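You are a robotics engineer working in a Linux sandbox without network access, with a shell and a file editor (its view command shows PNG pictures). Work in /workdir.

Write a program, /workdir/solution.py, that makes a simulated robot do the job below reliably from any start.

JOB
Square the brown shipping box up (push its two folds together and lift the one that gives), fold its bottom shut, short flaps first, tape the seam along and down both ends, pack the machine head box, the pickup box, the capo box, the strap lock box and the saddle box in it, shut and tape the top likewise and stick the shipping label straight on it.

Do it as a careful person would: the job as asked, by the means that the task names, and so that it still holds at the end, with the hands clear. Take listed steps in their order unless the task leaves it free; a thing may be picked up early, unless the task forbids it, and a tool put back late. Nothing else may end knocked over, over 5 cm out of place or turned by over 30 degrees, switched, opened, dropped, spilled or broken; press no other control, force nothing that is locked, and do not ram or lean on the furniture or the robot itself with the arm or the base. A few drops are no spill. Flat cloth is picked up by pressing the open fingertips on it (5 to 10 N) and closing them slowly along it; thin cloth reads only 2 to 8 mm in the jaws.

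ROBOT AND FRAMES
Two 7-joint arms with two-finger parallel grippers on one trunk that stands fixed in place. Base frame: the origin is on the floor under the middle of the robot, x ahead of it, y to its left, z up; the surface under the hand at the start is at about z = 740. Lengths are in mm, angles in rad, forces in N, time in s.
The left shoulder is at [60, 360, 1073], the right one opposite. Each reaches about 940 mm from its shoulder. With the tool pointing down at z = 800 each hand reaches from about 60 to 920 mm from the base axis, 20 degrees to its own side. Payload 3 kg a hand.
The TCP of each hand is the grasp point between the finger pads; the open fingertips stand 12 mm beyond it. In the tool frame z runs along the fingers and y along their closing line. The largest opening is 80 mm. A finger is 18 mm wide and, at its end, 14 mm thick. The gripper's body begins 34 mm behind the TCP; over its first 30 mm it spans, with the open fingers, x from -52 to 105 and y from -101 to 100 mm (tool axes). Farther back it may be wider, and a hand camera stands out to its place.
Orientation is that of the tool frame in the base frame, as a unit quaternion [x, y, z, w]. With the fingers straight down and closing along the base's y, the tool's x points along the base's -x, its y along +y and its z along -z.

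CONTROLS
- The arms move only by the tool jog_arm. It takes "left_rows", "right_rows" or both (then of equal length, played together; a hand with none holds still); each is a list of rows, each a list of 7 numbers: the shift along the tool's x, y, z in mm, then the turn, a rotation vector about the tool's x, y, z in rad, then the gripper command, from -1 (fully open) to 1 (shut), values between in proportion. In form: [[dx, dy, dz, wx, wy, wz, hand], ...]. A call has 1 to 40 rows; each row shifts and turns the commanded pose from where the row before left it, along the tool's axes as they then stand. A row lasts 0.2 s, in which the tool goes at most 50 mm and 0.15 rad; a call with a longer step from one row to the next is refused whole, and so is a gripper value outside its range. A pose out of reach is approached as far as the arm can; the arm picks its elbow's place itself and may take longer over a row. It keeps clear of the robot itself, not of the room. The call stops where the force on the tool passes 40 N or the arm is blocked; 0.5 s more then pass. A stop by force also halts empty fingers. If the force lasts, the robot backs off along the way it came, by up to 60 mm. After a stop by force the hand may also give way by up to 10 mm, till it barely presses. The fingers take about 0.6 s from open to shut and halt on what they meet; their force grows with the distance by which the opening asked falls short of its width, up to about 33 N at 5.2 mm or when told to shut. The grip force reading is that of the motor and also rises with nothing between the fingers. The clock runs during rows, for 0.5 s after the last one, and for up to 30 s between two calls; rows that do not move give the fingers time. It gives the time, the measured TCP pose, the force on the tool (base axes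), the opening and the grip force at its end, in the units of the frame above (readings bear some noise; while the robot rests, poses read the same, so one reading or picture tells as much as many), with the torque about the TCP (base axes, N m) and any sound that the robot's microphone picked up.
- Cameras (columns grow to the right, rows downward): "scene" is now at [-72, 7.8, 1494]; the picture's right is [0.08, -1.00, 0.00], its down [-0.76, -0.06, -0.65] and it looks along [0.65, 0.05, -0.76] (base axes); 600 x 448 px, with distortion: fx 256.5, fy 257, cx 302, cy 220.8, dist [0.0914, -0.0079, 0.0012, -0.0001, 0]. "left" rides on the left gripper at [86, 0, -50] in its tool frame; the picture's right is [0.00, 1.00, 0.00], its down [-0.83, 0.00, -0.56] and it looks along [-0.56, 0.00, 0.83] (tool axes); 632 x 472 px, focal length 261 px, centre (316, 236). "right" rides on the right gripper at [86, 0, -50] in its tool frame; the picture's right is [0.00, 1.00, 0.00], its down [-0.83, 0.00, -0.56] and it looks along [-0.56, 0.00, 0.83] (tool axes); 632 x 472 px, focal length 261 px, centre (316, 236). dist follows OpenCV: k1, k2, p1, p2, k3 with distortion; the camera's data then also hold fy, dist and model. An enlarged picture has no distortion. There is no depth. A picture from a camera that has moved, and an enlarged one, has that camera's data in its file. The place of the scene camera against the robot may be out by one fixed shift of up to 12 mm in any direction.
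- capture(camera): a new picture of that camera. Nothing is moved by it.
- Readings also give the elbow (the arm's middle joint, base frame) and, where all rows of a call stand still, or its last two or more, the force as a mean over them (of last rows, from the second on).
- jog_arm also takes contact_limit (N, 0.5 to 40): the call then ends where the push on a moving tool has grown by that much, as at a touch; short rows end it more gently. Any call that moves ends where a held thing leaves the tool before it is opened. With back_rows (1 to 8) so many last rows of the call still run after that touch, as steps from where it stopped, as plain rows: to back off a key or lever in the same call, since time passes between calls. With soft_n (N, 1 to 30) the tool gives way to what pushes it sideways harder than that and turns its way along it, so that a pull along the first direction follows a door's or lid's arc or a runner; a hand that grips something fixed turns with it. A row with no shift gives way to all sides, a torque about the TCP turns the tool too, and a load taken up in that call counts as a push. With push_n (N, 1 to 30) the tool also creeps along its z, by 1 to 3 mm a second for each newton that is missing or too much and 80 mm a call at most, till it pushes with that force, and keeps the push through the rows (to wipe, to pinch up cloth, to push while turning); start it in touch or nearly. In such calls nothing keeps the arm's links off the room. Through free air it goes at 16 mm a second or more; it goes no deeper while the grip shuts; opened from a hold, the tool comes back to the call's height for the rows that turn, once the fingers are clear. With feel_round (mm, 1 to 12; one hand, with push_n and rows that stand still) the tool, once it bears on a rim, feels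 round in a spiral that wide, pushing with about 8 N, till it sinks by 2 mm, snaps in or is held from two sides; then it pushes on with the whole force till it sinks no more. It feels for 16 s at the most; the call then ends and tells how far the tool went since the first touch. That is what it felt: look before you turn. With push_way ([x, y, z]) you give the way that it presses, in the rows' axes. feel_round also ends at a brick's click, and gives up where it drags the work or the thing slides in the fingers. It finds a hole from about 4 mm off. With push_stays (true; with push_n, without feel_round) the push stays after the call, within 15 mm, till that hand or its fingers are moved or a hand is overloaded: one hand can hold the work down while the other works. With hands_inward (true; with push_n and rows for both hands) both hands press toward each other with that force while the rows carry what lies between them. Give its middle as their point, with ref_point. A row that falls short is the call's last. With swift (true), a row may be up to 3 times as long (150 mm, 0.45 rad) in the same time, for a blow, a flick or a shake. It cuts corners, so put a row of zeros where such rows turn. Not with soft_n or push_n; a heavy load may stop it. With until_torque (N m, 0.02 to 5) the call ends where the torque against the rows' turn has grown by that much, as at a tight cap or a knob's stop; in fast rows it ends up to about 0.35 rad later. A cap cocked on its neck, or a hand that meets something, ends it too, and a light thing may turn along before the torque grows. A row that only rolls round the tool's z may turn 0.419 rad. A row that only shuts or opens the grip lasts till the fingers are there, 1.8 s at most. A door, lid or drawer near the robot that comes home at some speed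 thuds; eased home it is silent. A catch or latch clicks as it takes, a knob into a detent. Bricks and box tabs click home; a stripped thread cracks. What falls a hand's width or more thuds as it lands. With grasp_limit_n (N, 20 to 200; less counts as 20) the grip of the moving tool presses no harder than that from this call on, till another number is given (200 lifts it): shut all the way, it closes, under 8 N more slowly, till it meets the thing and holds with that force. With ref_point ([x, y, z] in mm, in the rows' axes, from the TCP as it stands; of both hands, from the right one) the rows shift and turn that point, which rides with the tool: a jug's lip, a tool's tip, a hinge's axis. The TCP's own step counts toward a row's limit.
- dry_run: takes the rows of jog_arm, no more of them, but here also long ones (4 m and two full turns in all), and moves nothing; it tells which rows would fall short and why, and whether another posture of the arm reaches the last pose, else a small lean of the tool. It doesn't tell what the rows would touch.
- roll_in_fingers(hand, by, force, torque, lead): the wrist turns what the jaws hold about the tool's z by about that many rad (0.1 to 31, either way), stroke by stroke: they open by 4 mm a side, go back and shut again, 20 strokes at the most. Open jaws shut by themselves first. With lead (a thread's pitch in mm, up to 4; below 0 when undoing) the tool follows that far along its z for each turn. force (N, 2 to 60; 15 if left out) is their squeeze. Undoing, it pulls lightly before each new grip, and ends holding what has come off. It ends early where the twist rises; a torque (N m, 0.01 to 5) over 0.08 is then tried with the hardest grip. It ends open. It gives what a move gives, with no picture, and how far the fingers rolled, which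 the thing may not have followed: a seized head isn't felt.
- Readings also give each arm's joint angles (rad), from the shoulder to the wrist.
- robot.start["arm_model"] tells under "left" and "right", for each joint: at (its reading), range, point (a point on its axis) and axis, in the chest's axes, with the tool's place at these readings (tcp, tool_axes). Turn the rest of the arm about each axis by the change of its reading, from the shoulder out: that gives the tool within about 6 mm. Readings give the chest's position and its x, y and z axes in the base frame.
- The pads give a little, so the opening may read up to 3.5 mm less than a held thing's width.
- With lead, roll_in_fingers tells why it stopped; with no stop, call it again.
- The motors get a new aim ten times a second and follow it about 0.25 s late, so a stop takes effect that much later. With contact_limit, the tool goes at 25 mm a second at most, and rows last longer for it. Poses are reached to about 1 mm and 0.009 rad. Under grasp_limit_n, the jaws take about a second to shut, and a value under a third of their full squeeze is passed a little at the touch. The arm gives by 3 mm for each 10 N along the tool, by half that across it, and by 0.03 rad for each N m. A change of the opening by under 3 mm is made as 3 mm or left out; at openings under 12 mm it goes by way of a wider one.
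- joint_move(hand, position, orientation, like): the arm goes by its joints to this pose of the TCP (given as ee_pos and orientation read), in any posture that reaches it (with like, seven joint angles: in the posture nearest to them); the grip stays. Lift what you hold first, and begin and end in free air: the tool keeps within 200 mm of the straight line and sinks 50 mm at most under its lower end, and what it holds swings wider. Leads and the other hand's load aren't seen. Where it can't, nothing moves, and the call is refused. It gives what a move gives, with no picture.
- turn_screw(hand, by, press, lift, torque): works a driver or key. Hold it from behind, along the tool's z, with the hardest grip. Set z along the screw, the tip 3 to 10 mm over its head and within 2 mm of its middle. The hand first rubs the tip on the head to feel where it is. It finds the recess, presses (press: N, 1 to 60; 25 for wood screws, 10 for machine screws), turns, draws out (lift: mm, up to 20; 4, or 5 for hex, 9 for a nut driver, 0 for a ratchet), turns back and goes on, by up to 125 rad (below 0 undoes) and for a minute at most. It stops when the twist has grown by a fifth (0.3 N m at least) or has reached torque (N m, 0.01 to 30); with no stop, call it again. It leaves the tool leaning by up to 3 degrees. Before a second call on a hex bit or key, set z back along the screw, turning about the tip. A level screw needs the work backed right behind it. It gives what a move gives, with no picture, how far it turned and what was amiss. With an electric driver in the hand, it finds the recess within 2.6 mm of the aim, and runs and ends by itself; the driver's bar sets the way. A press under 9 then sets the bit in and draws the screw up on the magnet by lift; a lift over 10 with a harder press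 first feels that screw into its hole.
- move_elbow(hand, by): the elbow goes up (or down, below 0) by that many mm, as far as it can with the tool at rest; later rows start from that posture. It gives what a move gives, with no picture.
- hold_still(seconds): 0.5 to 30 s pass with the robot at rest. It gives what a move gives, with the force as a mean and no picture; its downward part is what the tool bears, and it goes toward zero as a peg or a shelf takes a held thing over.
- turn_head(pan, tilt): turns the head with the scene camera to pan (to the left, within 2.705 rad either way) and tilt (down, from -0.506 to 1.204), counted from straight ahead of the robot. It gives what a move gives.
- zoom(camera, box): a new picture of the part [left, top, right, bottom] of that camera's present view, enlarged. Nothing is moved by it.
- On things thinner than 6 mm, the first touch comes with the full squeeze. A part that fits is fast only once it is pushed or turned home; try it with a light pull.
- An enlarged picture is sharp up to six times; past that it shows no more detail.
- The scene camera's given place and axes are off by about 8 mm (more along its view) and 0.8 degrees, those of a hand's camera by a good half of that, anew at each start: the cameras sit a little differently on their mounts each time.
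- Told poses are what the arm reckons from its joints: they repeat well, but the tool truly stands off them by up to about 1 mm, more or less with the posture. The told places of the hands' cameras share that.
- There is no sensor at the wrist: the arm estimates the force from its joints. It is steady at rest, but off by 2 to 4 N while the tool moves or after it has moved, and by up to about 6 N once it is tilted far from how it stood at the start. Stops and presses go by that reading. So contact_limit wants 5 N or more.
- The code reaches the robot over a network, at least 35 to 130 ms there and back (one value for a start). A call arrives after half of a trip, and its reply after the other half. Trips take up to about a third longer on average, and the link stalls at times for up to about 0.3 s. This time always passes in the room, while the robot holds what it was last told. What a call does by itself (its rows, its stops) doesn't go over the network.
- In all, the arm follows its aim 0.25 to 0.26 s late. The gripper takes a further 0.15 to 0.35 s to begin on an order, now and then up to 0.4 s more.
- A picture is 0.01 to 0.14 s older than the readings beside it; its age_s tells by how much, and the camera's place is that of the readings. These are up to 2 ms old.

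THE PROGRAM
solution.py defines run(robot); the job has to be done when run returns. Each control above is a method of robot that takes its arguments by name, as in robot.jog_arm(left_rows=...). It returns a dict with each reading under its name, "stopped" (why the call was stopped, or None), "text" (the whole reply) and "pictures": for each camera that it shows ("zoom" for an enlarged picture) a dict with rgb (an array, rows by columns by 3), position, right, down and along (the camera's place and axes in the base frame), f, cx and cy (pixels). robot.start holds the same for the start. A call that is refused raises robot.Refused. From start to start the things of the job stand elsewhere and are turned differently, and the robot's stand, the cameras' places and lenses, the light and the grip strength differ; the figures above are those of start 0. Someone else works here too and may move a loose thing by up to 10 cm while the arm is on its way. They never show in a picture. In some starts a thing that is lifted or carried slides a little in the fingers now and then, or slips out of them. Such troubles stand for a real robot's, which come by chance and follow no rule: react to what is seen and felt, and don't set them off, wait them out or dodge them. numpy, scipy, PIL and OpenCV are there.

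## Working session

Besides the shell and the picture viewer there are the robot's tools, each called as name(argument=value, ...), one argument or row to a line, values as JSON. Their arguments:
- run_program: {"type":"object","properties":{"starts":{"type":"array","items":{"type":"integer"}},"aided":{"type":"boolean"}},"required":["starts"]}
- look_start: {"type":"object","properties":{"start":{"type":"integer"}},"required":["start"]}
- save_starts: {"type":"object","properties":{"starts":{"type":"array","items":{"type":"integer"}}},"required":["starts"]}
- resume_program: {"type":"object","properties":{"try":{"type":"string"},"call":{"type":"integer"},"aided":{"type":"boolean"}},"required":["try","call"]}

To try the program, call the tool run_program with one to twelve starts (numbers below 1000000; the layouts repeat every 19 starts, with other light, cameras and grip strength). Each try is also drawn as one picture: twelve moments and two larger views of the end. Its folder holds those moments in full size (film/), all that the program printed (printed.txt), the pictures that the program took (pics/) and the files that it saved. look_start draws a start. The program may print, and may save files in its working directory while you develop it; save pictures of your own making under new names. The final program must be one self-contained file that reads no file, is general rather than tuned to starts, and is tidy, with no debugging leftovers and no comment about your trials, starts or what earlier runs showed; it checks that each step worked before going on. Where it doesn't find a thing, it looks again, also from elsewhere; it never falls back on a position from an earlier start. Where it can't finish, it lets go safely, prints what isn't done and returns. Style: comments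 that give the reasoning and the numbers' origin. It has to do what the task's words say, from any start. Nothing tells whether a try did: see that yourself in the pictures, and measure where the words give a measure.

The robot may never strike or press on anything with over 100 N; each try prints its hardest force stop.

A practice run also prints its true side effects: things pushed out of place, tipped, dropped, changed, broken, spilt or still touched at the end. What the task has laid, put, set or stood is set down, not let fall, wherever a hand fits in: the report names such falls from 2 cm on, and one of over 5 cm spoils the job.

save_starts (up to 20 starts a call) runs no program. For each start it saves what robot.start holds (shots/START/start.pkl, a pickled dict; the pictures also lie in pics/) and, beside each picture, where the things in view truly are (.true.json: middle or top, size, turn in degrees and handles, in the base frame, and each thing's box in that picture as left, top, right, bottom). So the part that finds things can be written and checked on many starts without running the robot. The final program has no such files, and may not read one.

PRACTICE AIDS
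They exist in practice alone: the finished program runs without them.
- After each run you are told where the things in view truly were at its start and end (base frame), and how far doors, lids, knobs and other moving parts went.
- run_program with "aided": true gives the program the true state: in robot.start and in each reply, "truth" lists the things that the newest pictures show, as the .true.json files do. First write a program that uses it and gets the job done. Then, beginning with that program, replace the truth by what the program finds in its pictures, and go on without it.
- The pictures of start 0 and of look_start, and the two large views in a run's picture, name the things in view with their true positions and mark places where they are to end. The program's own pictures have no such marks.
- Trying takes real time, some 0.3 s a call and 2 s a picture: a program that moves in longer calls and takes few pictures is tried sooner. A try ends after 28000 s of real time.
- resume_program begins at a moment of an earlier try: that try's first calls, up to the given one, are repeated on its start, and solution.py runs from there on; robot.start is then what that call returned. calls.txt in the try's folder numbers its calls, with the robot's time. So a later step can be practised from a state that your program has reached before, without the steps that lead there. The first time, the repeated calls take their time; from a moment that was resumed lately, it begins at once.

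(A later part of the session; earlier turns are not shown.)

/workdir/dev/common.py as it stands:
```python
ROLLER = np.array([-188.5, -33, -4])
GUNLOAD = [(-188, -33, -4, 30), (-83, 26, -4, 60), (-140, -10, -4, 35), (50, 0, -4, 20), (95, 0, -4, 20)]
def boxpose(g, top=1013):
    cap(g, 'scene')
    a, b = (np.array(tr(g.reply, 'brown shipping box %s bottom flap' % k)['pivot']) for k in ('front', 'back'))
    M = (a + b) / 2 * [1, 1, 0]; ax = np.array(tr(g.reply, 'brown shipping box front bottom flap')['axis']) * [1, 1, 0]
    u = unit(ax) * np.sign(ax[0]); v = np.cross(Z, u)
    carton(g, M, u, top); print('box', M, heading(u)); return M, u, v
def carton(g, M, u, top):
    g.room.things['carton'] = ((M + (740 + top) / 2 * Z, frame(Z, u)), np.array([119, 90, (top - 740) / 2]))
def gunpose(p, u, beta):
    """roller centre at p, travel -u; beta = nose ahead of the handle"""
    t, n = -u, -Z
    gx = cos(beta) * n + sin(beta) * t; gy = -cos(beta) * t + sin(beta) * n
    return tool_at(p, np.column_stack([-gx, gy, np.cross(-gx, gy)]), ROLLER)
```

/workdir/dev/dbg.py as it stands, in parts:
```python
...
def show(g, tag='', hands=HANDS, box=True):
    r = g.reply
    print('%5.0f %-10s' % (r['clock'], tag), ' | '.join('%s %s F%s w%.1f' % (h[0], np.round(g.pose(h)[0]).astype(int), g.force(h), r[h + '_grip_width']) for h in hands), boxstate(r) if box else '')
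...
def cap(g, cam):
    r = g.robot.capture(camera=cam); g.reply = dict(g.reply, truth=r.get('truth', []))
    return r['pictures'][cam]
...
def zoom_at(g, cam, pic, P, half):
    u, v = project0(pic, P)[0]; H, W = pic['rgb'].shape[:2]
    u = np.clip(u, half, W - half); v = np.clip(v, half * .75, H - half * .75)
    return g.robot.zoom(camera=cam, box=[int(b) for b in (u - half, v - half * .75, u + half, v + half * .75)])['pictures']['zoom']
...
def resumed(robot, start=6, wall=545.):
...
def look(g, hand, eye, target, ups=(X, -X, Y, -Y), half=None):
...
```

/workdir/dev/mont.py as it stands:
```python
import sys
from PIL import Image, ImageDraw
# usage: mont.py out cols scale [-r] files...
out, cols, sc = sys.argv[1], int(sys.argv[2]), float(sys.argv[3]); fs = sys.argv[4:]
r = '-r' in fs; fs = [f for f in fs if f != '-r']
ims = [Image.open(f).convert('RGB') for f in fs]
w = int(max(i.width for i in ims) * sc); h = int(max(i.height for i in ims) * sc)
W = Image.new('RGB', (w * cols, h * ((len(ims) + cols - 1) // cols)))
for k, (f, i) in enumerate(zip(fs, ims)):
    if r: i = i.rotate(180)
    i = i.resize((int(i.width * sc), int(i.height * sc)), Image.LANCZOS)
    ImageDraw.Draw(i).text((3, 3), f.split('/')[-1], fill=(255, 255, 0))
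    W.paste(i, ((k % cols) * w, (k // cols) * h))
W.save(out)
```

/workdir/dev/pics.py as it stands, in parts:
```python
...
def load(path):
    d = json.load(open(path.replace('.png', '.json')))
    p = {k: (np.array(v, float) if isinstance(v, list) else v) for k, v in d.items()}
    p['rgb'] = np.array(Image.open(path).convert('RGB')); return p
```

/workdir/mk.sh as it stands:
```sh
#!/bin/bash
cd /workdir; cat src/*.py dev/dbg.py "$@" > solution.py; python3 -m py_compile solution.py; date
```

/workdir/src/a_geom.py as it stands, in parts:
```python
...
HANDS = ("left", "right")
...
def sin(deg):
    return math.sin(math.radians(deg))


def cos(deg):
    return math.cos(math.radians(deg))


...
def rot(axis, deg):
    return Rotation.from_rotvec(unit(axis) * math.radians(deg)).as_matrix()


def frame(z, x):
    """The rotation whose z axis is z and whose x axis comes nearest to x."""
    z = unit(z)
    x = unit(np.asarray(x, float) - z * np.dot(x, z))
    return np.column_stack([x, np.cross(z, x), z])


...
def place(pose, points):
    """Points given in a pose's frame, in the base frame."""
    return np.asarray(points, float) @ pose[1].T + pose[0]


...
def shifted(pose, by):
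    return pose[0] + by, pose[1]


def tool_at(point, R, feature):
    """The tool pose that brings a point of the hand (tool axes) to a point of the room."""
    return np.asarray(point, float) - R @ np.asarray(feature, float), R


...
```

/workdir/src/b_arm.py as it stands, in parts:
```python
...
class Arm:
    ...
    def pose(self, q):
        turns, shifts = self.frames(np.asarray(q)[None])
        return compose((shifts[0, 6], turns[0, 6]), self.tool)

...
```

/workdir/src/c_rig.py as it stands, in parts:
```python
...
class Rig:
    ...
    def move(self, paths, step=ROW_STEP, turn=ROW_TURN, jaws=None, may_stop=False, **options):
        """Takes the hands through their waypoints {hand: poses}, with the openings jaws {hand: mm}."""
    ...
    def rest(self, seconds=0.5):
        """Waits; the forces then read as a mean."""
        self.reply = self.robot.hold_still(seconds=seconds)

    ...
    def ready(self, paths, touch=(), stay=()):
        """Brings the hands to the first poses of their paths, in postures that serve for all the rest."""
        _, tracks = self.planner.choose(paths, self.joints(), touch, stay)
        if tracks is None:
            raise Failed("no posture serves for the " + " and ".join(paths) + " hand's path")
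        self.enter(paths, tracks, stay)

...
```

View /tmp/m.png

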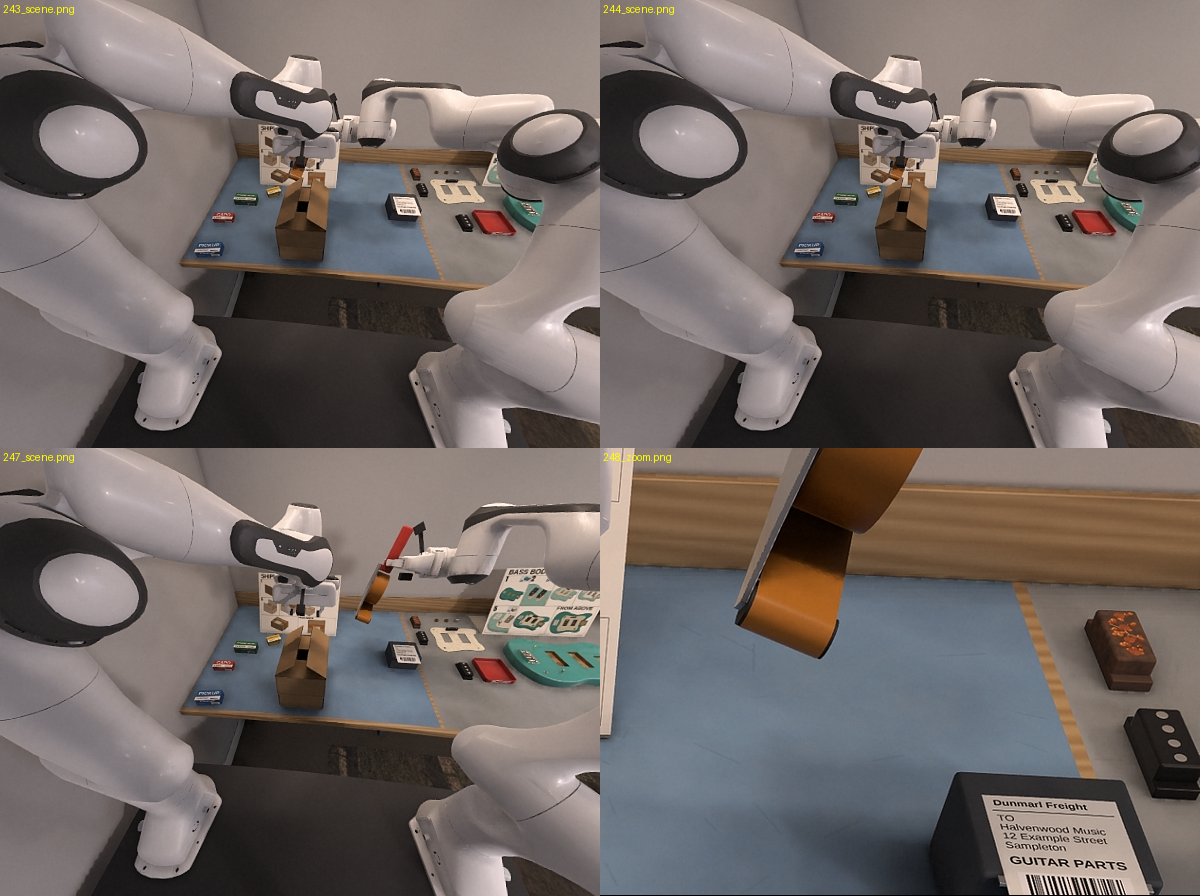

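```bash
cd /workdir; cat > dev/e15.py <<'E'
def run(robot):
    g = resumed(robot); del g.room.things['red tape gun']; M, u, v = boxpose(g, 932)
    g.planner.arms['right'].load = GUNLOAD
    E = M + 118.6 * u + 930.6 * Z
    hold = lambda s, h, lean=30: tool_at(M + s * u + (930.6 + h) * Z, frame(sin(lean) * u - cos(lean) * Z, -u), [9, 0, 12])
    g.move({'left': [shifted(g.pose('left'), 70 * Z)]}, step=15)
    path = [hold(-70, 80), hold(-70, -7)]
    g.ready({'left': path}, touch=['carton']); g.move({'left': path[1:]}, step=8); g.rest(); M, u, v = boxpose(g, 932); show(g, 'held')
    E = M + 118.6 * u + 930.6 * Z
    wall = lambda d, out, beta=30: gunpose(E + (12 + out) * u - d * Z, u, beta)
    top = lambda s, out, beta=10: gunpose(E - s * u + (12 + out) * Z, u, beta)
    path = [wall(55, 30), wall(55, -6), wall(0, -6), wall(-40, 20), top(10, 30), top(10, -4), top(110, -4)]
    g.ready({'right': path}, touch=['carton'])
    sc = cap(g, 'scene')
    def st(tag, pic=False):
        g.rest(); show(g, tag, HANDS, False); print('     T', np.round(np.array(g.reply['right_torque']) * 100), 'roller', place(g.pose('right'), ROLLER) - E)
        if pic: zoom_at(g, 'scene', sc, place(g.pose('right'), ROLLER), 45)
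    g.move({'right': [wall(55, 5)]}, step=10)
    for o in (-8,): g.move({'right': [wall(55, o)]}, step=4); st('wall %d' % o)
    g.move({'right': [wall(12, -8)]}, step=5); st('up')
    g.move({'right': [wall(12, 15), wall(-40, 20), top(10, 30)]}, step=10); st('free', True)
    g.move({'right': [top(10, -6)]}, step=5); st('top')
    g.move({'right': [top(55, -6)]}, step=5); st('top', True)
    g.move({'right': [top(100, -6)]}, step=5); st('top', True)
    g.move({'right': [top(100, 40)]}, step=5); st('lifted', True)
    g.move({'left': [hold(-70, 150)]}, step=10); g.rest(2); M, u, v = boxpose(g, 990); show(g, 'free')
    g.move({'right': [shifted(g.aim['right'], 60 * Z), shifted(g.aim['right'], -260 * Y + 60 * Z)]}, step=15)
    look(g, 'left', E + 170 * v + 70 * u + 100 * Z, E - 20 * Z, half=110)
    sc = cap(g, 'scene'); zoom_at(g, 'scene', sc, E, 45)
E
./mk.sh dev/common.py dev/e15.py
cat > dev/last.sh <<'E'
#!/bin/bash
# last.sh N cols scale [pattern]: montage of the last N pictures of the latest run
d=$(ls -d /workdir/runs/* | tail -n 1); python3 /workdir/dev/mont.py /tmp/m.png $2 $3 $(ls $d/pics/*${4}*.png | sort -V | tail -n $1)
E
chmod +x dev/last.sh
```

```text
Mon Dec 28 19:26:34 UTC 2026
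```

resume_program(
  try="028_start6",
  call=155,
  aided=true,
)

```text
start 6: the program ran to its end; ended at 308 s after 39 calls; force stops 0; side effects: post gun is still touched; picture: runs/033_start6/film.png
truly, at the start (base frame, mm): brown shipping box middle [535.0, 171.0, 742.0], turned -90.0 degrees; machine head box middle [726.0, 376.0, 759.0], turned -90.0 degrees; brown shipping box inside top [490.0, 171.0, 829.0], turned -90.0 degrees; pickup box middle [411.0, 440.0, 758.0], turned -83.0 degrees; capo box middle [594.0, 447.0, 754.0], turned -87.0 degrees; strap lock box middle [798.0, 248.0, 755.0], turned -62.0 degrees; saddle box middle [821.0, 36.0, 752.0], turned -68.0 degrees; shipping label middle [680.0, -380.0, 815.0], turned -90.0 degrees; brown shipping box back wall middle [535.0, -1.0, 752.0], turned to 178.0 degrees (shut 90.0, open 0.0); red tape gun middle [548.0, -216.0, 769.0], turned 2.0 degrees; brown shipping box back bottom flap middle [441.0, -1.0, 752.0], turned to 0.0 degrees (shut 90.0, open 0.0); brown shipping box back top flap middle [629.0, -1.0, 752.0], turned to 0.0 degrees (shut 90.0, open 0.0); brown shipping box left bottom flap middle [445.0, 200.0, 749.0], turned to 0.0 degrees (shut 90.0, open 0.0); brown shipping box front bottom flap middle [441.0, 171.0, 742.0], turned to 0.0 degrees (shut 90.0, open 0.0); brown shipping box left wall middle [535.0, 200.0, 749.0], turned to 2.0 degrees (shut 90.0, open 0.0); brown shipping box front top flap middle [629.0, 171.0, 742.0], turned to 0.0 degrees (shut 90.0, open 0.0)
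truly, at the end (base frame, mm): brown shipping box middle [519.0, -27.0, 877.0], turned -3.0 degrees; machine head box middle [726.0, 376.0, 759.0], turned -90.0 degrees; brown shipping box inside top [524.0, 61.0, 922.0], turned -3.0 degrees; pickup box middle [411.0, 440.0, 758.0], turned -83.0 degrees; capo box middle [594.0, 447.0, 754.0], turned -87.0 degrees; strap lock box middle [798.0, 248.0, 755.0], turned -62.0 degrees; saddle box middle [821.0, 36.0, 752.0], turned -68.0 degrees; shipping label middle [680.0, -380.0, 815.0], turned -90.0 degrees; red tape gun middle [618.0, -187.0, 1171.0], turned 114.0 degrees; brown shipping box right bottom flap middle [597.0, 57.0, 926.0], turned to 87.5 degrees (shut 90.0, open 0.0); brown shipping box right wall middle [640.0, 55.0, 877.0], turned to 89.9 degrees (shut 90.0, open 0.0); brown shipping box back bottom flap middle [527.0, 115.0, 955.0], turned to 51.8 degrees (shut 90.0, open 0.0); brown shipping box back wall middle [529.0, 149.0, 877.0], turned to 90.1 degrees (shut 90.0, open 0.0); brown shipping box right top flap middle [640.0, 55.0, 787.0], turned to 0.6 degrees (shut 90.0, open 0.0); brown shipping box back top flap middle [529.0, 148.0, 783.0], turned to 1.1 degrees (shut 90.0, open 0.0); brown shipping box front bottom flap middle [521.0, 8.0, 955.0], turned to 51.8 degrees (shut 90.0, open 0.0)
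truly, parts that move: brown shipping box back wall turns from 90 (shut) to 0 (open) degrees: 178 at the start, 89.8 to 178 on the way, 90.1 at the end; brown shipping box back bottom flap turns from 90 (shut) to 0 (open) degrees: 0 at the start, 0 to 90.3 on the way, 51.8 at the end; brown shipping box back top flap turns from 90 (shut) to 0 (open) degrees: 0 at the start, 0 to 1.1 on the way, 1.1 at the end; brown shipping box left bottom flap turns from 90 (shut) to 0 (open) degrees: 0 at the start, 0 to 90 on the way, 87.5 at the end; brown shipping box front bottom flap turns from 90 (shut) to 0 (open) degrees: 0 at the start, 0 to 90.3 on the way, 51.8 at the end; brown shipping box left wall turns from 90 (shut) to 0 (open) degrees: 2 at the start, 2 to 90.2 on the way, 89.9 at the end; brown shipping box front top flap turns from 90 (shut) to 0 (open) degrees: 0 at the start, 0 to 1 on the way, 0.9 at the end; brown shipping box right bottom flap turns from 90 (shut) to 0 (open) degrees: 89.7 at the start, 87.4 to 90 on the way, 87.5 at the end
box [524.   58.5   0. ] -4.004172940709388
box [524.  61.   0.] -3.4336303624505224
  258 held       l [456  62 945] F[ 0.  -1.7 13.9] w78.9 | r [ 501 -236 1015] F[ 0.7  1.2 -4.4] w22.1 BOX [519.0, -27.0, 877.0] y-3.0 t90 bbf:90 fbf:90 lbf:89.7 lw:89.9 rbf:89.7 rw:89.9
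  266 wall -8    l [456  62 945] F[-0.4 -1.1 14.3] w78.9 | r [ 771   49 1022] F[ 3.9 -1.1 -3.1] w22.1 
     T [ -6. -59. -18.] roller [  9.2  -0.9 -57.6]
  269 up         l [456  62 945] F[-0.6 -1.4 14.3] w79.2 | r [ 770   49 1066] F[ 3.2 -1.3 -4.2] w22.1 
     T [ -6. -57. -34.] roller [  8.   -1.3 -14.1]
  275 free       l [456  62 945] F[-0.1 -1.4 14.1] w79.2 | r [ 697   55 1152] F[ 0.3 -1.1 -3.5] w22.1 
     T [-2. 19.  3.] roller [-11.4   0.4  41.3]
  278 top        l [456  62 945] F[ 0.2 -1.4 13.2] w79.2 | r [ 698   54 1120] F[ 1.2 -1.2  6. ] w22.1 
     T [ 4. 59. 15.] roller [-12.7   1.9  10.1]
  282 top        l [456  62 945] F[ 0.2 -1.4 13.1] w79.2 | r [ 653   58 1119] F[ 2.  -0.8  5. ] w22.1 
     T [55. 57.  3.] roller [-57.5   6.5   9.4]
  285 top        l [456  62 945] F[ 0.4 -1.3 13.3] w79.2 | r [ 608   61 1119] F[ 1.7 -1.4  6.9] w22.1 
     T [44. 54. -4.] roller [-102.2    9.9    9.2]
  289 lifted     l [456  62 945] F[-0.3 -1.6 13.8] w79.2 | r [ 608   60 1161] F[ 0.3 -0.8 -2.9] w22.1 
     T [-15.  20. -11.] roller [-100.     5.8   50.4]
box [524.  61.   0.] -3.4336303624505224
  296 free       l [ 455   65 1096] F[ 1.1 -1.3 -0.2] w79.9 | r [ 608   60 1161] F[ 0.4 -0.7 -3.6] w22.1 BOX [519.0, -27.0, 877.0] y-3.0 t90 bbf:51.8 fbf:51.8 lbf:87.5 lw:89.9 rbf:87.5 rw:89.9
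```

```bash
cd /workdir; dev/last.sh 6 3 0.8 zoom
```

```text
(no output)
```

View /tmp/m.png

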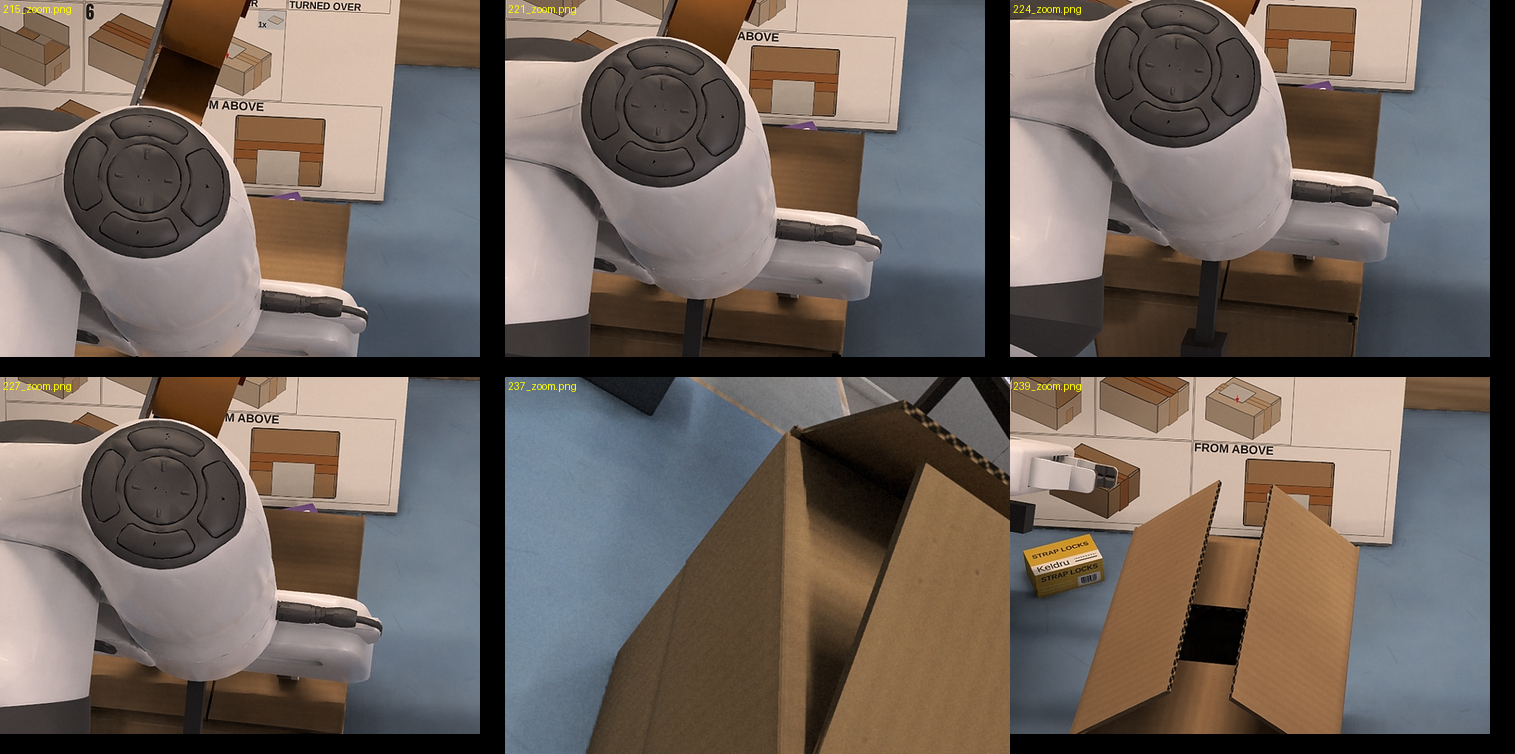

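```bash
cd /workdir; python3 - <<'E'
import json
for t in json.load(open('shots/6/pics/000_scene.true.json'))['things']:
    if 'gun' in t['name'] or 'label' in t['name']: print(t)
E
cat > dev/e16.py <<'E'
def run(robot):
    g = resumed(robot); del g.room.things['red tape gun']; M, u, v = boxpose(g, 990)
    g.planner.arms['right'].load = GUNLOAD
    g.move({'left': [shifted(g.pose('left'), 150 * Z)]}, step=25)
    g.move({'left': [shifted(g.aim['left'], 170 * Y + 50 * Z)]})
    P = np.array([600, -130, 1060.])
    for yaw, tilt in ((0, 0), (60, 0), (115, 0), (170, 0)):
        R = rot(Z, yaw - 40) @ frame(-Z, -X)
        pose = tool_at(P, R, ROLLER)
        try: g.ready({'right': [pose]}, touch=None)
        except Failed as e: print(yaw, e); continue
        for eye in (P + [-20, 150, 30], P + [-10, 70, 130]):
            if eye[2] > 1100 and yaw != 60: continue
            look(g, 'left', eye, P, ups=(Z, X, -X), half=100)
E
./mk.sh dev/common.py dev/e16.py
```

```text
{'name': 'shipping label', 'centre': [680.0, -380.0, 815.0], 'size': [92.0, 114.0, 0.0], 'yaw': -90.0, 'tilt': 0, 'foot_top_z': [814.0, 816.0], 'box': [393, 197, 421, 215]}
{'name': 'red tape gun', 'centre': [548.0, -216.0, 769.0], 'size': [307.0, 125.0, 58.0], 'yaw': 2.0, 'tilt': 0, 'foot_top_z': [740.0, 798.0], 'handles': [[456.0, -237.0, 769.0]], 'box': [352, 204, 383, 265]}
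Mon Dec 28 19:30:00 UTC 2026
```

resume_program(
  try="028_start6",
  call=155,
  aided=true,
)

```text
start 6: the program ran to its end; ended at 272 s after 14 calls; force stops 0; side effects: post gun is still touched; picture: runs/034_start6/film.png
truly, at the start (base frame, mm): brown shipping box middle [535.0, 171.0, 742.0], turned -90.0 degrees; machine head box middle [726.0, 376.0, 759.0], turned -90.0 degrees; brown shipping box inside top [490.0, 171.0, 829.0], turned -90.0 degrees; pickup box middle [411.0, 440.0, 758.0], turned -83.0 degrees; capo box middle [594.0, 447.0, 754.0], turned -87.0 degrees; strap lock box middle [798.0, 248.0, 755.0], turned -62.0 degrees; saddle box middle [821.0, 36.0, 752.0], turned -68.0 degrees; shipping label middle [680.0, -380.0, 815.0], turned -90.0 degrees; brown shipping box back wall middle [535.0, -1.0, 752.0], turned to 178.0 degrees (shut 90.0, open 0.0); red tape gun middle [548.0, -216.0, 769.0], turned 2.0 degrees; brown shipping box back bottom flap middle [441.0, -1.0, 752.0], turned to 0.0 degrees (shut 90.0, open 0.0); brown shipping box back top flap middle [629.0, -1.0, 752.0], turned to 0.0 degrees (shut 90.0, open 0.0); brown shipping box left bottom flap middle [445.0, 200.0, 749.0], turned to 0.0 degrees (shut 90.0, open 0.0); brown shipping box front bottom flap middle [441.0, 171.0, 742.0], turned to 0.0 degrees (shut 90.0, open 0.0); brown shipping box left wall middle [535.0, 200.0, 749.0], turned to 2.0 degrees (shut 90.0, open 0.0); brown shipping box front top flap middle [629.0, 171.0, 742.0], turned to 0.0 degrees (shut 90.0, open 0.0)
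truly, at the end (base frame, mm): brown shipping box middle [519.0, -26.0, 877.0], turned -3.0 degrees; machine head box middle [726.0, 376.0, 759.0], turned -90.0 degrees; brown shipping box inside top [524.0, 62.0, 922.0], turned -3.0 degrees; pickup box middle [411.0, 440.0, 758.0], turned -83.0 degrees; capo box middle [594.0, 447.0, 754.0], turned -87.0 degrees; strap lock box middle [798.0, 248.0, 755.0], turned -62.0 degrees; saddle box middle [821.0, 36.0, 752.0], turned -68.0 degrees; shipping label middle [680.0, -380.0, 815.0], turned -90.0 degrees; red tape gun middle [651.0, -270.0, 1044.0], turned 130.0 degrees; brown shipping box front bottom flap middle [521.0, 9.0, 955.0], turned to 51.6 degrees (shut 90.0, open 0.0); brown shipping box right bottom flap middle [597.0, 58.0, 926.0], turned to 87.4 degrees (shut 90.0, open 0.0); brown shipping box back bottom flap middle [527.0, 116.0, 955.0], turned to 51.6 degrees (shut 90.0, open 0.0); brown shipping box right wall middle [641.0, 56.0, 877.0], turned to 89.9 degrees (shut 90.0, open 0.0); brown shipping box left bottom flap middle [451.0, 66.0, 926.0], turned to 87.4 degrees (shut 90.0, open 0.0); label feeder middle [706.0, -380.0, 777.0], turned -90.0 degrees; brown shipping box back wall middle [529.0, 150.0, 877.0], turned to 90.1 degrees (shut 90.0, open 0.0)
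truly, parts that move: brown shipping box back wall turns from 90 (shut) to 0 (open) degrees: 178 at the start, 89.8 to 178 on the way, 90.1 at the end; brown shipping box back bottom flap turns from 90 (shut) to 0 (open) degrees: 0 at the start, 0 to 90 on the way, 51.6 at the end; brown shipping box back top flap turns from 90 (shut) to 0 (open) degrees: 0 at the start, 0 to 0 on the way, 0 at the end; brown shipping box left bottom flap turns from 90 (shut) to 0 (open) degrees: 0 at the start, 0 to 89.7 on the way, 87.4 at the end; brown shipping box front bottom flap turns from 90 (shut) to 0 (open) degrees: 0 at the start, 0 to 90 on the way, 51.6 at the end; brown shipping box left wall turns from 90 (shut) to 0 (open) degrees: 2 at the start, 2 to 90.2 on the way, 89.9 at the end; brown shipping box front top flap turns from 90 (shut) to 0 (open) degrees: 0 at the start, 0 to 0.5 on the way, 0.5 at the end; brown shipping box right bottom flap turns from 90 (shut) to 0 (open) degrees: 89.7 at the start, 87.4 to 89.7 on the way, 87.4 at the end
box [524.   58.5   0. ] -4.004172940709388
   posture off by 0.14
no view [ 580.   20. 1090.]
no view [ 580.   20. 1090.]
no view [ 580.   20. 1090.]
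no view [ 580.   20. 1090.]
```

```bash
cd /workdir; dev/last.sh 5 3 0.8 zoom
```

```text
(no output)
```

View /tmp/m.png

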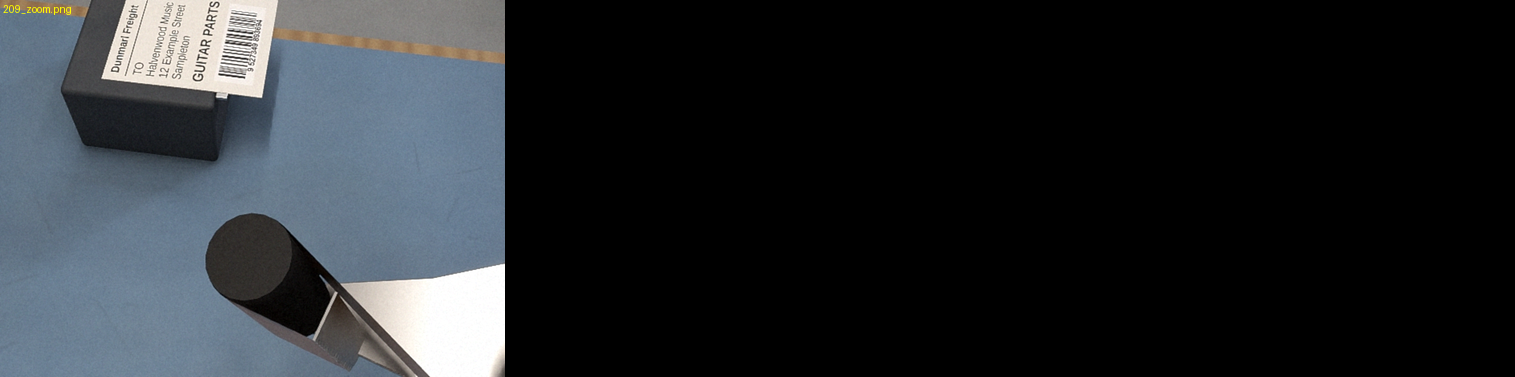

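```bash
cd /workdir; ls runs/009*/pics runs/010*/pics runs/011*/pics runs/012*/pics | tr '\n' ' '; ls runs/034*/pics; cat dev/ortho.py; cat dev/e5.py | head -n 20
```

```text
runs/009_start6/pics: 000_left.json 000_left.png 000_right.json 000_right.png 000_scene.json 000_scene.png 001_scene.json 001_scene.png  runs/010_start6/pics: 000_left.json 000_left.png 000_right.json 000_right.png 000_scene.json 000_scene.png 001_scene.json 001_scene.png  runs/011_start6/pics: 000_left.json 000_left.png 000_right.json 000_right.png 000_scene.json 000_scene.png 002_right.json 002_right.png 003_zoom.json 003_zoom.png 005_right.json 005_right.png 006_zoom.json 006_zoom.png 009_right.json 009_right.png 010_zoom.json 010_zoom.png 012_right.json 012_right.png 013_zoom.json 013_zoom.png 021_right.json 021_right.png 024_right.json 024_right.png 025_scene.json 025_scene.png 028_scene.json 028_scene.png  runs/012_start6/pics: 025_right.json 025_right.png 038_left.json 038_left.png 039_zoom.json 039_zoom.png 052_left.json 052_left.png 053_zoom.json 053_zoom.png 058_left.json 058_left.png 059_zoom.json 059_zoom.png 065_left.json 065_left.png 066_zoom.json 066_zoom.png 075_left.json 075_left.png 076_zoom.json 076_zoom.png 079_left.json 079_left.png 080_zoom.json 080_zoom.png 083_left.json 083_left.png 084_zoom.json 084_zoom.png 088_left.json 088_left.png 089_zoom.json 089_zoom.png 092_left.json 092_left.png 093_zoom.json 093_zoom.png 097_left.json 097_left.png 098_zoom.json 098_zoom.png 099_scene.json 099_scene.png 100_zoom.json 100_zoom.png 198_scene.json
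198_scene.png
199_scene.json
199_scene.png
208_left.json
208_left.png
209_zoom.json
209_zoom.png
import sys, pickle; sys.path.insert(0,'/workdir/dev')
from base import *
def ortho(pic, x0, x1, y0, y1, res, z=740.):
    xs = np.arange(x1, x0, -res); ys = np.arange(y1, y0, -res)
    X, Y = np.meshgrid(xs, ys, indexing='ij')
    P = np.stack([X.ravel(), Y.ravel(), np.full(X.size, z)], 1)
    uv = project(pic, P).astype(np.float32)
    uv[(P - pic['position']) @ pic['along'] < 10] = -10
    uv = uv.reshape(*X.shape, 2)
    return cv2.remap(pic['rgb'], uv[..., 0] - .5, uv[..., 1] - .5, cv2.INTER_LINEAR)
if __name__ == '__main__':
    ims = []
    for s in range(19):
        d = pickle.load(open(f'/workdir/shots/{s}/start.pkl', 'rb'))
        im = ortho(d['pictures']['scene'], 150, 1150, -600, 800, 4).copy()
        for x in range(200, 1150, 200): cv2.line(im, (0, (1150-x)//4), (350, (1150-x)//4), (255,255,0), 1)
        for y in range(-400, 800, 200): cv2.line(im, ((800-y)//4, 0), ((800-y)//4, 250), (255,255,0) if y else (255,0,0), 1)
        cv2.putText(im, str(s), (3, 20), 0, .7, (255,255,255), 2); ims.append(im)
        print(s, d['left_ee_pos'], d['right_ee_pos'], d['head pan, tilt'], d['pictures']['scene']['position'], d['pictures']['scene']['f'], d['pictures']['left']['f'], d['pictures']['right']['f'], d['pictures']['left']['rgb'].shape)
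    ims.append(ims[0]*0)
    Image.fromarray(np.vstack([np.hstack(ims[i*5:i*5+5]) for i in range(4)])).save('/tmp/a.png')
def run(robot):
    g = setup(robot); cap(g, 'scene')
    u = -Y; e = lambda a: cos(a) * u + sin(a) * Z
    left, right = square_paths(np.array([535, 286, 743.6]), u)
    press = [(2, -6), (2, -2), (2, 0), (2, 2), (2, 4), (3, 4), (4, 4), (5, 4), (6, 4), (6, 6), (6, 8), (6, 9), (6, 9)]
    press += [(t, np.interp(t, [6, 20, 45], [9, 3, 1.5])) for t in list(range(8, 20, 2)) + list(range(20, 93, 3))]
    L = [shifted(left(-6), 90 * Z), shifted(left(-6), 8 * Z)] + [left(d) for t, d in press]
    R = [shifted(right(2, -6), 90 * Z), shifted(right(2, -6), 8 * Z)] + [right(t, d) for t, d in press]
    g.ready({'left': L, 'right': R})
    g.move({'left': L, 'right': R}, jaws={'left': 40, 'right': 10}); show(g, 'squared')
    g.move({'right': [shifted(R[-1], -3 * Z)]}); show(g, 'pressed')
    g.move({'left': [shifted(L[-1], 10 * Y), shifted(L[-1], 40 * Y + 60 * Z), shifted(L[-1], 130 * Y + 250 * Z)]}); show(g, 'left off')
    def arc(th, d):
        B = np.array([535, tr(g.reply, 'brown shipping box')['centre'][1] - 115, 743.6])
        nr = e(40); return tool_at(B + (172 - d) * e(th) + 3.6 * nr, frame(-e(130), nr), [-9, 0, 5 if th < 125 else np.interp(th, [125, 150], [5, 11])])
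    t = 92
    for top in (120, 140, 155):
        g.move({'right': [arc(a, 2) for a in steps(t, top, 4)]}); show(g, 'over %d' % top, ['right'])
        t = top - 85
        g.move({'right': [arc(a, 0) for a in steps(top, t, 4)]}); show(g, 'back', ['right'])
```

```bash
cd /workdir; python3 dev/mont.py /tmp/m.png 3 0.8 runs/011_start6/pics/{002_right,003_zoom,005_right,006_zoom,009_right,010_zoom,012_right,013_zoom}.png runs/034_start6/pics/208_left.png
```

```text
(no output)
```

View /tmp/m.png

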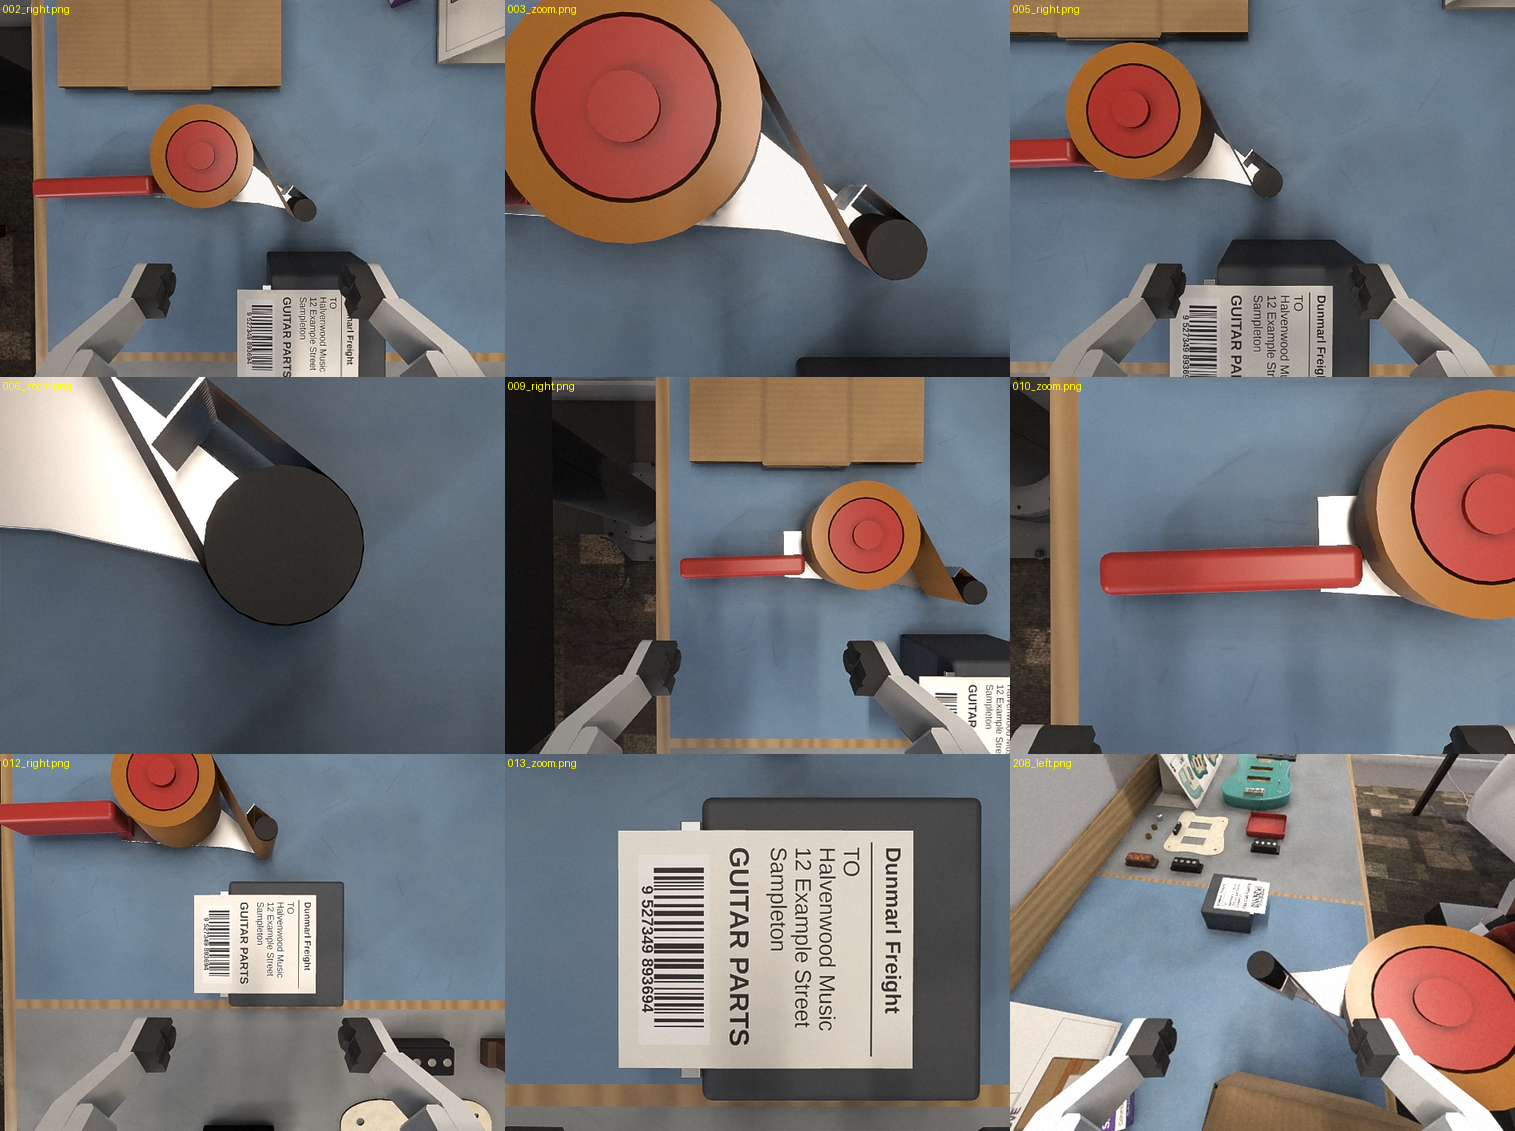

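```bash
cd /workdir; cat > dev/e17.py <<'E'
def run(robot):
    g = resumed(robot); del g.room.things['red tape gun']; M, u, v = boxpose(g, 932)
    g.planner.arms['right'].load = GUNLOAD
    hold = lambda s, h, lean=0: (M + s * u + (942.6 + h) * Z, frame(-Z, u))
    g.move({'left': [shifted(g.pose('left'), 70 * Z)]}, step=15)
    path = [hold(100, 80), hold(100, -7)]
    g.ready({'left': path}, touch=['carton']); g.move({'left': path[1:]}, step=8); g.rest(); M, u, v = boxpose(g, 932); show(g, 'held')
    E = M + 930.6 * Z
    top = lambda s, out, beta: gunpose(E + s * u + (12 + out) * Z, u, beta)
    path = [top(10, 40, -45), top(10, -6, -45), top(-100, -6, -45), top(-100, 40, -45)]
    g.ready({'right': path}, touch=['carton'])
    sc = cap(g, 'scene')
    def st(tag, pic=False):
        g.rest(); show(g, tag, HANDS, False); print('     T', np.round(np.array(g.reply['right_torque']) * 100), 'roller', place(g.pose('right'), ROLLER) - E)
        if pic: zoom_at(g, 'scene', sc, place(g.pose('right'), ROLLER), 45)
    g.move({'right': [top(10, 5, -45)]}, step=10)
    for o in (-3, -9): g.move({'right': [top(10, o, -45)]}, step=4); st('down %d' % o)
    g.move({'right': [top(-40, -9, -45)]}, step=5); st('top', True)
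    g.move({'right': [top(-100, -9, -45)]}, step=5); st('top', True)
    g.move({'right': [top(-100, 30, -45)]}, step=5); st('lifted', True)
    g.move({'right': [shifted(g.aim['right'], -120 * Y)]}, step=5); st('aside')
    zoom_at(g, 'scene', sc, E, 45)
E
./mk.sh dev/common.py dev/e17.py
```

```text
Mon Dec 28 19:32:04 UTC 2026
```

resume_program(
  try="028_start6",
  call=155,
  aided=true,
)

```text
start 6: the program crashed; ended at 261 s after 6 calls; force stops 0; side effects: post carton back bottom is still touched; post carton front bottom is still touched; post gun is still touched; picture: runs/035_start6/film.png
truly, at the start (base frame, mm): brown shipping box middle [535.0, 171.0, 742.0], turned -90.0 degrees; machine head box middle [726.0, 376.0, 759.0], turned -90.0 degrees; brown shipping box inside top [490.0, 171.0, 829.0], turned -90.0 degrees; pickup box middle [411.0, 440.0, 758.0], turned -83.0 degrees; capo box middle [594.0, 447.0, 754.0], turned -87.0 degrees; strap lock box middle [798.0, 248.0, 755.0], turned -62.0 degrees; saddle box middle [821.0, 36.0, 752.0], turned -68.0 degrees; shipping label middle [680.0, -380.0, 815.0], turned -90.0 degrees; brown shipping box back wall middle [535.0, -1.0, 752.0], turned to 178.0 degrees (shut 90.0, open 0.0); red tape gun middle [548.0, -216.0, 769.0], turned 2.0 degrees; brown shipping box back bottom flap middle [441.0, -1.0, 752.0], turned to 0.0 degrees (shut 90.0, open 0.0); brown shipping box back top flap middle [629.0, -1.0, 752.0], turned to 0.0 degrees (shut 90.0, open 0.0); brown shipping box left bottom flap middle [445.0, 200.0, 749.0], turned to 0.0 degrees (shut 90.0, open 0.0); brown shipping box front bottom flap middle [441.0, 171.0, 742.0], turned to 0.0 degrees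 (shut 90.0, open 0.0); brown shipping box left wall middle [535.0, 200.0, 749.0], turned to 2.0 degrees (shut 90.0, open 0.0); brown shipping box front top flap middle [629.0, 171.0, 742.0], turned to 0.0 degrees (shut 90.0, open 0.0)
truly, at the end (base frame, mm): brown shipping box middle [519.0, -26.0, 877.0], turned -3.0 degrees; machine head box middle [726.0, 376.0, 759.0], turned -90.0 degrees; brown shipping box inside top [524.0, 62.0, 922.0], turned -3.0 degrees; pickup box middle [411.0, 440.0, 758.0], turned -83.0 degrees; capo box middle [594.0, 447.0, 754.0], turned -87.0 degrees; strap lock box middle [798.0, 248.0, 755.0], turned -62.0 degrees; shipping label middle [680.0, -380.0, 815.0], turned -90.0 degrees; brown shipping box right bottom flap middle [597.0, 58.0, 924.0], turned to 89.7 degrees (shut 90.0, open 0.0); brown shipping box right wall middle [641.0, 56.0, 877.0], turned to 89.9 degrees (shut 90.0, open 0.0); red tape gun middle [548.0, -217.0, 1003.0], turned 2.0 degrees; brown shipping box front bottom flap middle [522.0, 18.0, 928.0], turned to 89.7 degrees (shut 90.0, open 0.0); brown shipping box back bottom flap middle [526.0, 106.0, 928.0], turned to 90.0 degrees (shut 90.0, open 0.0); brown shipping box back wall middle [529.0, 150.0, 877.0], turned to 90.1 degrees (shut 90.0, open 0.0); brown shipping box right top flap middle [640.0, 56.0, 787.0], turned to 0.6 degrees (shut 90.0, open 0.0); brown shipping box left bottom flap middle [451.0, 66.0, 924.0], turned to 89.7 degrees (shut 90.0, open 0.0); brown shipping box front top flap middle [519.0, -25.0, 783.0], turned to 0.7 degrees (shut 90.0, open 0.0)
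truly, parts that move: brown shipping box back wall turns from 90 (shut) to 0 (open) degrees: 178 at the start, 89.8 to 178 on the way, 90.1 at the end; brown shipping box back bottom flap turns from 90 (shut) to 0 (open) degrees: 0 at the start, 0 to 90 on the way, 90 at the end; brown shipping box back top flap turns from 90 (shut) to 0 (open) degrees: 0 at the start, 0 to 0 on the way, 0 at the end; brown shipping box left bottom flap turns from 90 (shut) to 0 (open) degrees: 0 at the start, 0 to 89.7 on the way, 89.7 at the end; brown shipping box front bottom flap turns from 90 (shut) to 0 (open) degrees: 0 at the start, 0 to 90 on the way, 89.7 at the end; brown shipping box left wall turns from 90 (shut) to 0 (open) degrees: 2 at the start, 2 to 90.2 on the way, 89.9 at the end; brown shipping box front top flap turns from 90 (shut) to 0 (open) degrees: 0 at the start, 0 to 0.7 on the way, 0.7 at the end; brown shipping box right bottom flap turns from 90 (shut) to 0 (open) degrees: 89.7 at the start, 87.4 to 89.7 on the way, 89.7 at the end
box [524.   58.5   0. ] -4.004172940709388
box [524.  62.   0.] -2.8624052261117474
  261 held       l [624  51 942] F[ 0.9 -0.6 12.7] w78.9 | r [ 501 -236 1015] F[-0.3  1.1 -2.6] w22.1 BOX [519.0, -26.0, 877.0] y-3.0 t90 bbf:90 fbf:89.7 lbf:89.7 rbf:89.7 rw:89.9
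   why right reserve 2.5 (joint 4 margin 0.42 at wp 2) clearance 96 at wp 1, nearest carton 96 [ 2.1 -0.7 -1.3  2.4  1.9  0.5 -0.4]
   why right reserve 2.5 (joint 4 margin 0.45 at wp 2) clearance 96 at wp 1, nearest carton 96 [ 2.2 -0.9 -1.3  2.4  1.9  0.3 -0.5]
   why mutual -27 at wp 1
Traceback (most recent call last):
  File "solution.py", line 604, in run
    g.ready({'right': path}, touch=['carton'])
    ~~~~~~~^^^^^^^^^^^^^^^^^^^^^^^^^^^^^^^^^^^
  File "solution.py", line 574, in ready_why
    try: _ready(g, paths, touch, stay)
         ~~~~~~^^^^^^^^^^^^^^^^^^^^^^^
  File "solution.py", line 460, in ready
    raise Failed("no posture serves for the " + " and ".join(paths) + " hand's path")
<run_path>.Failed: no posture serves for the right hand's path
```

```bash
cd /workdir; dev/last.sh 4 2 0.8 zoom
```

```text
ls: cannot access '/workdir/runs/035_start6/pics/*zoom*.png': No such file or directory
Traceback (most recent call last):
  File "/workdir/dev/mont.py", line 7, in <module>
    w = int(max(i.width for i in ims) * sc); h = int(max(i.height for i in ims) * sc)
            ~~~^^^^^^^^^^^^^^^^^^^^^^
ValueError: max() iterable argument is empty
```

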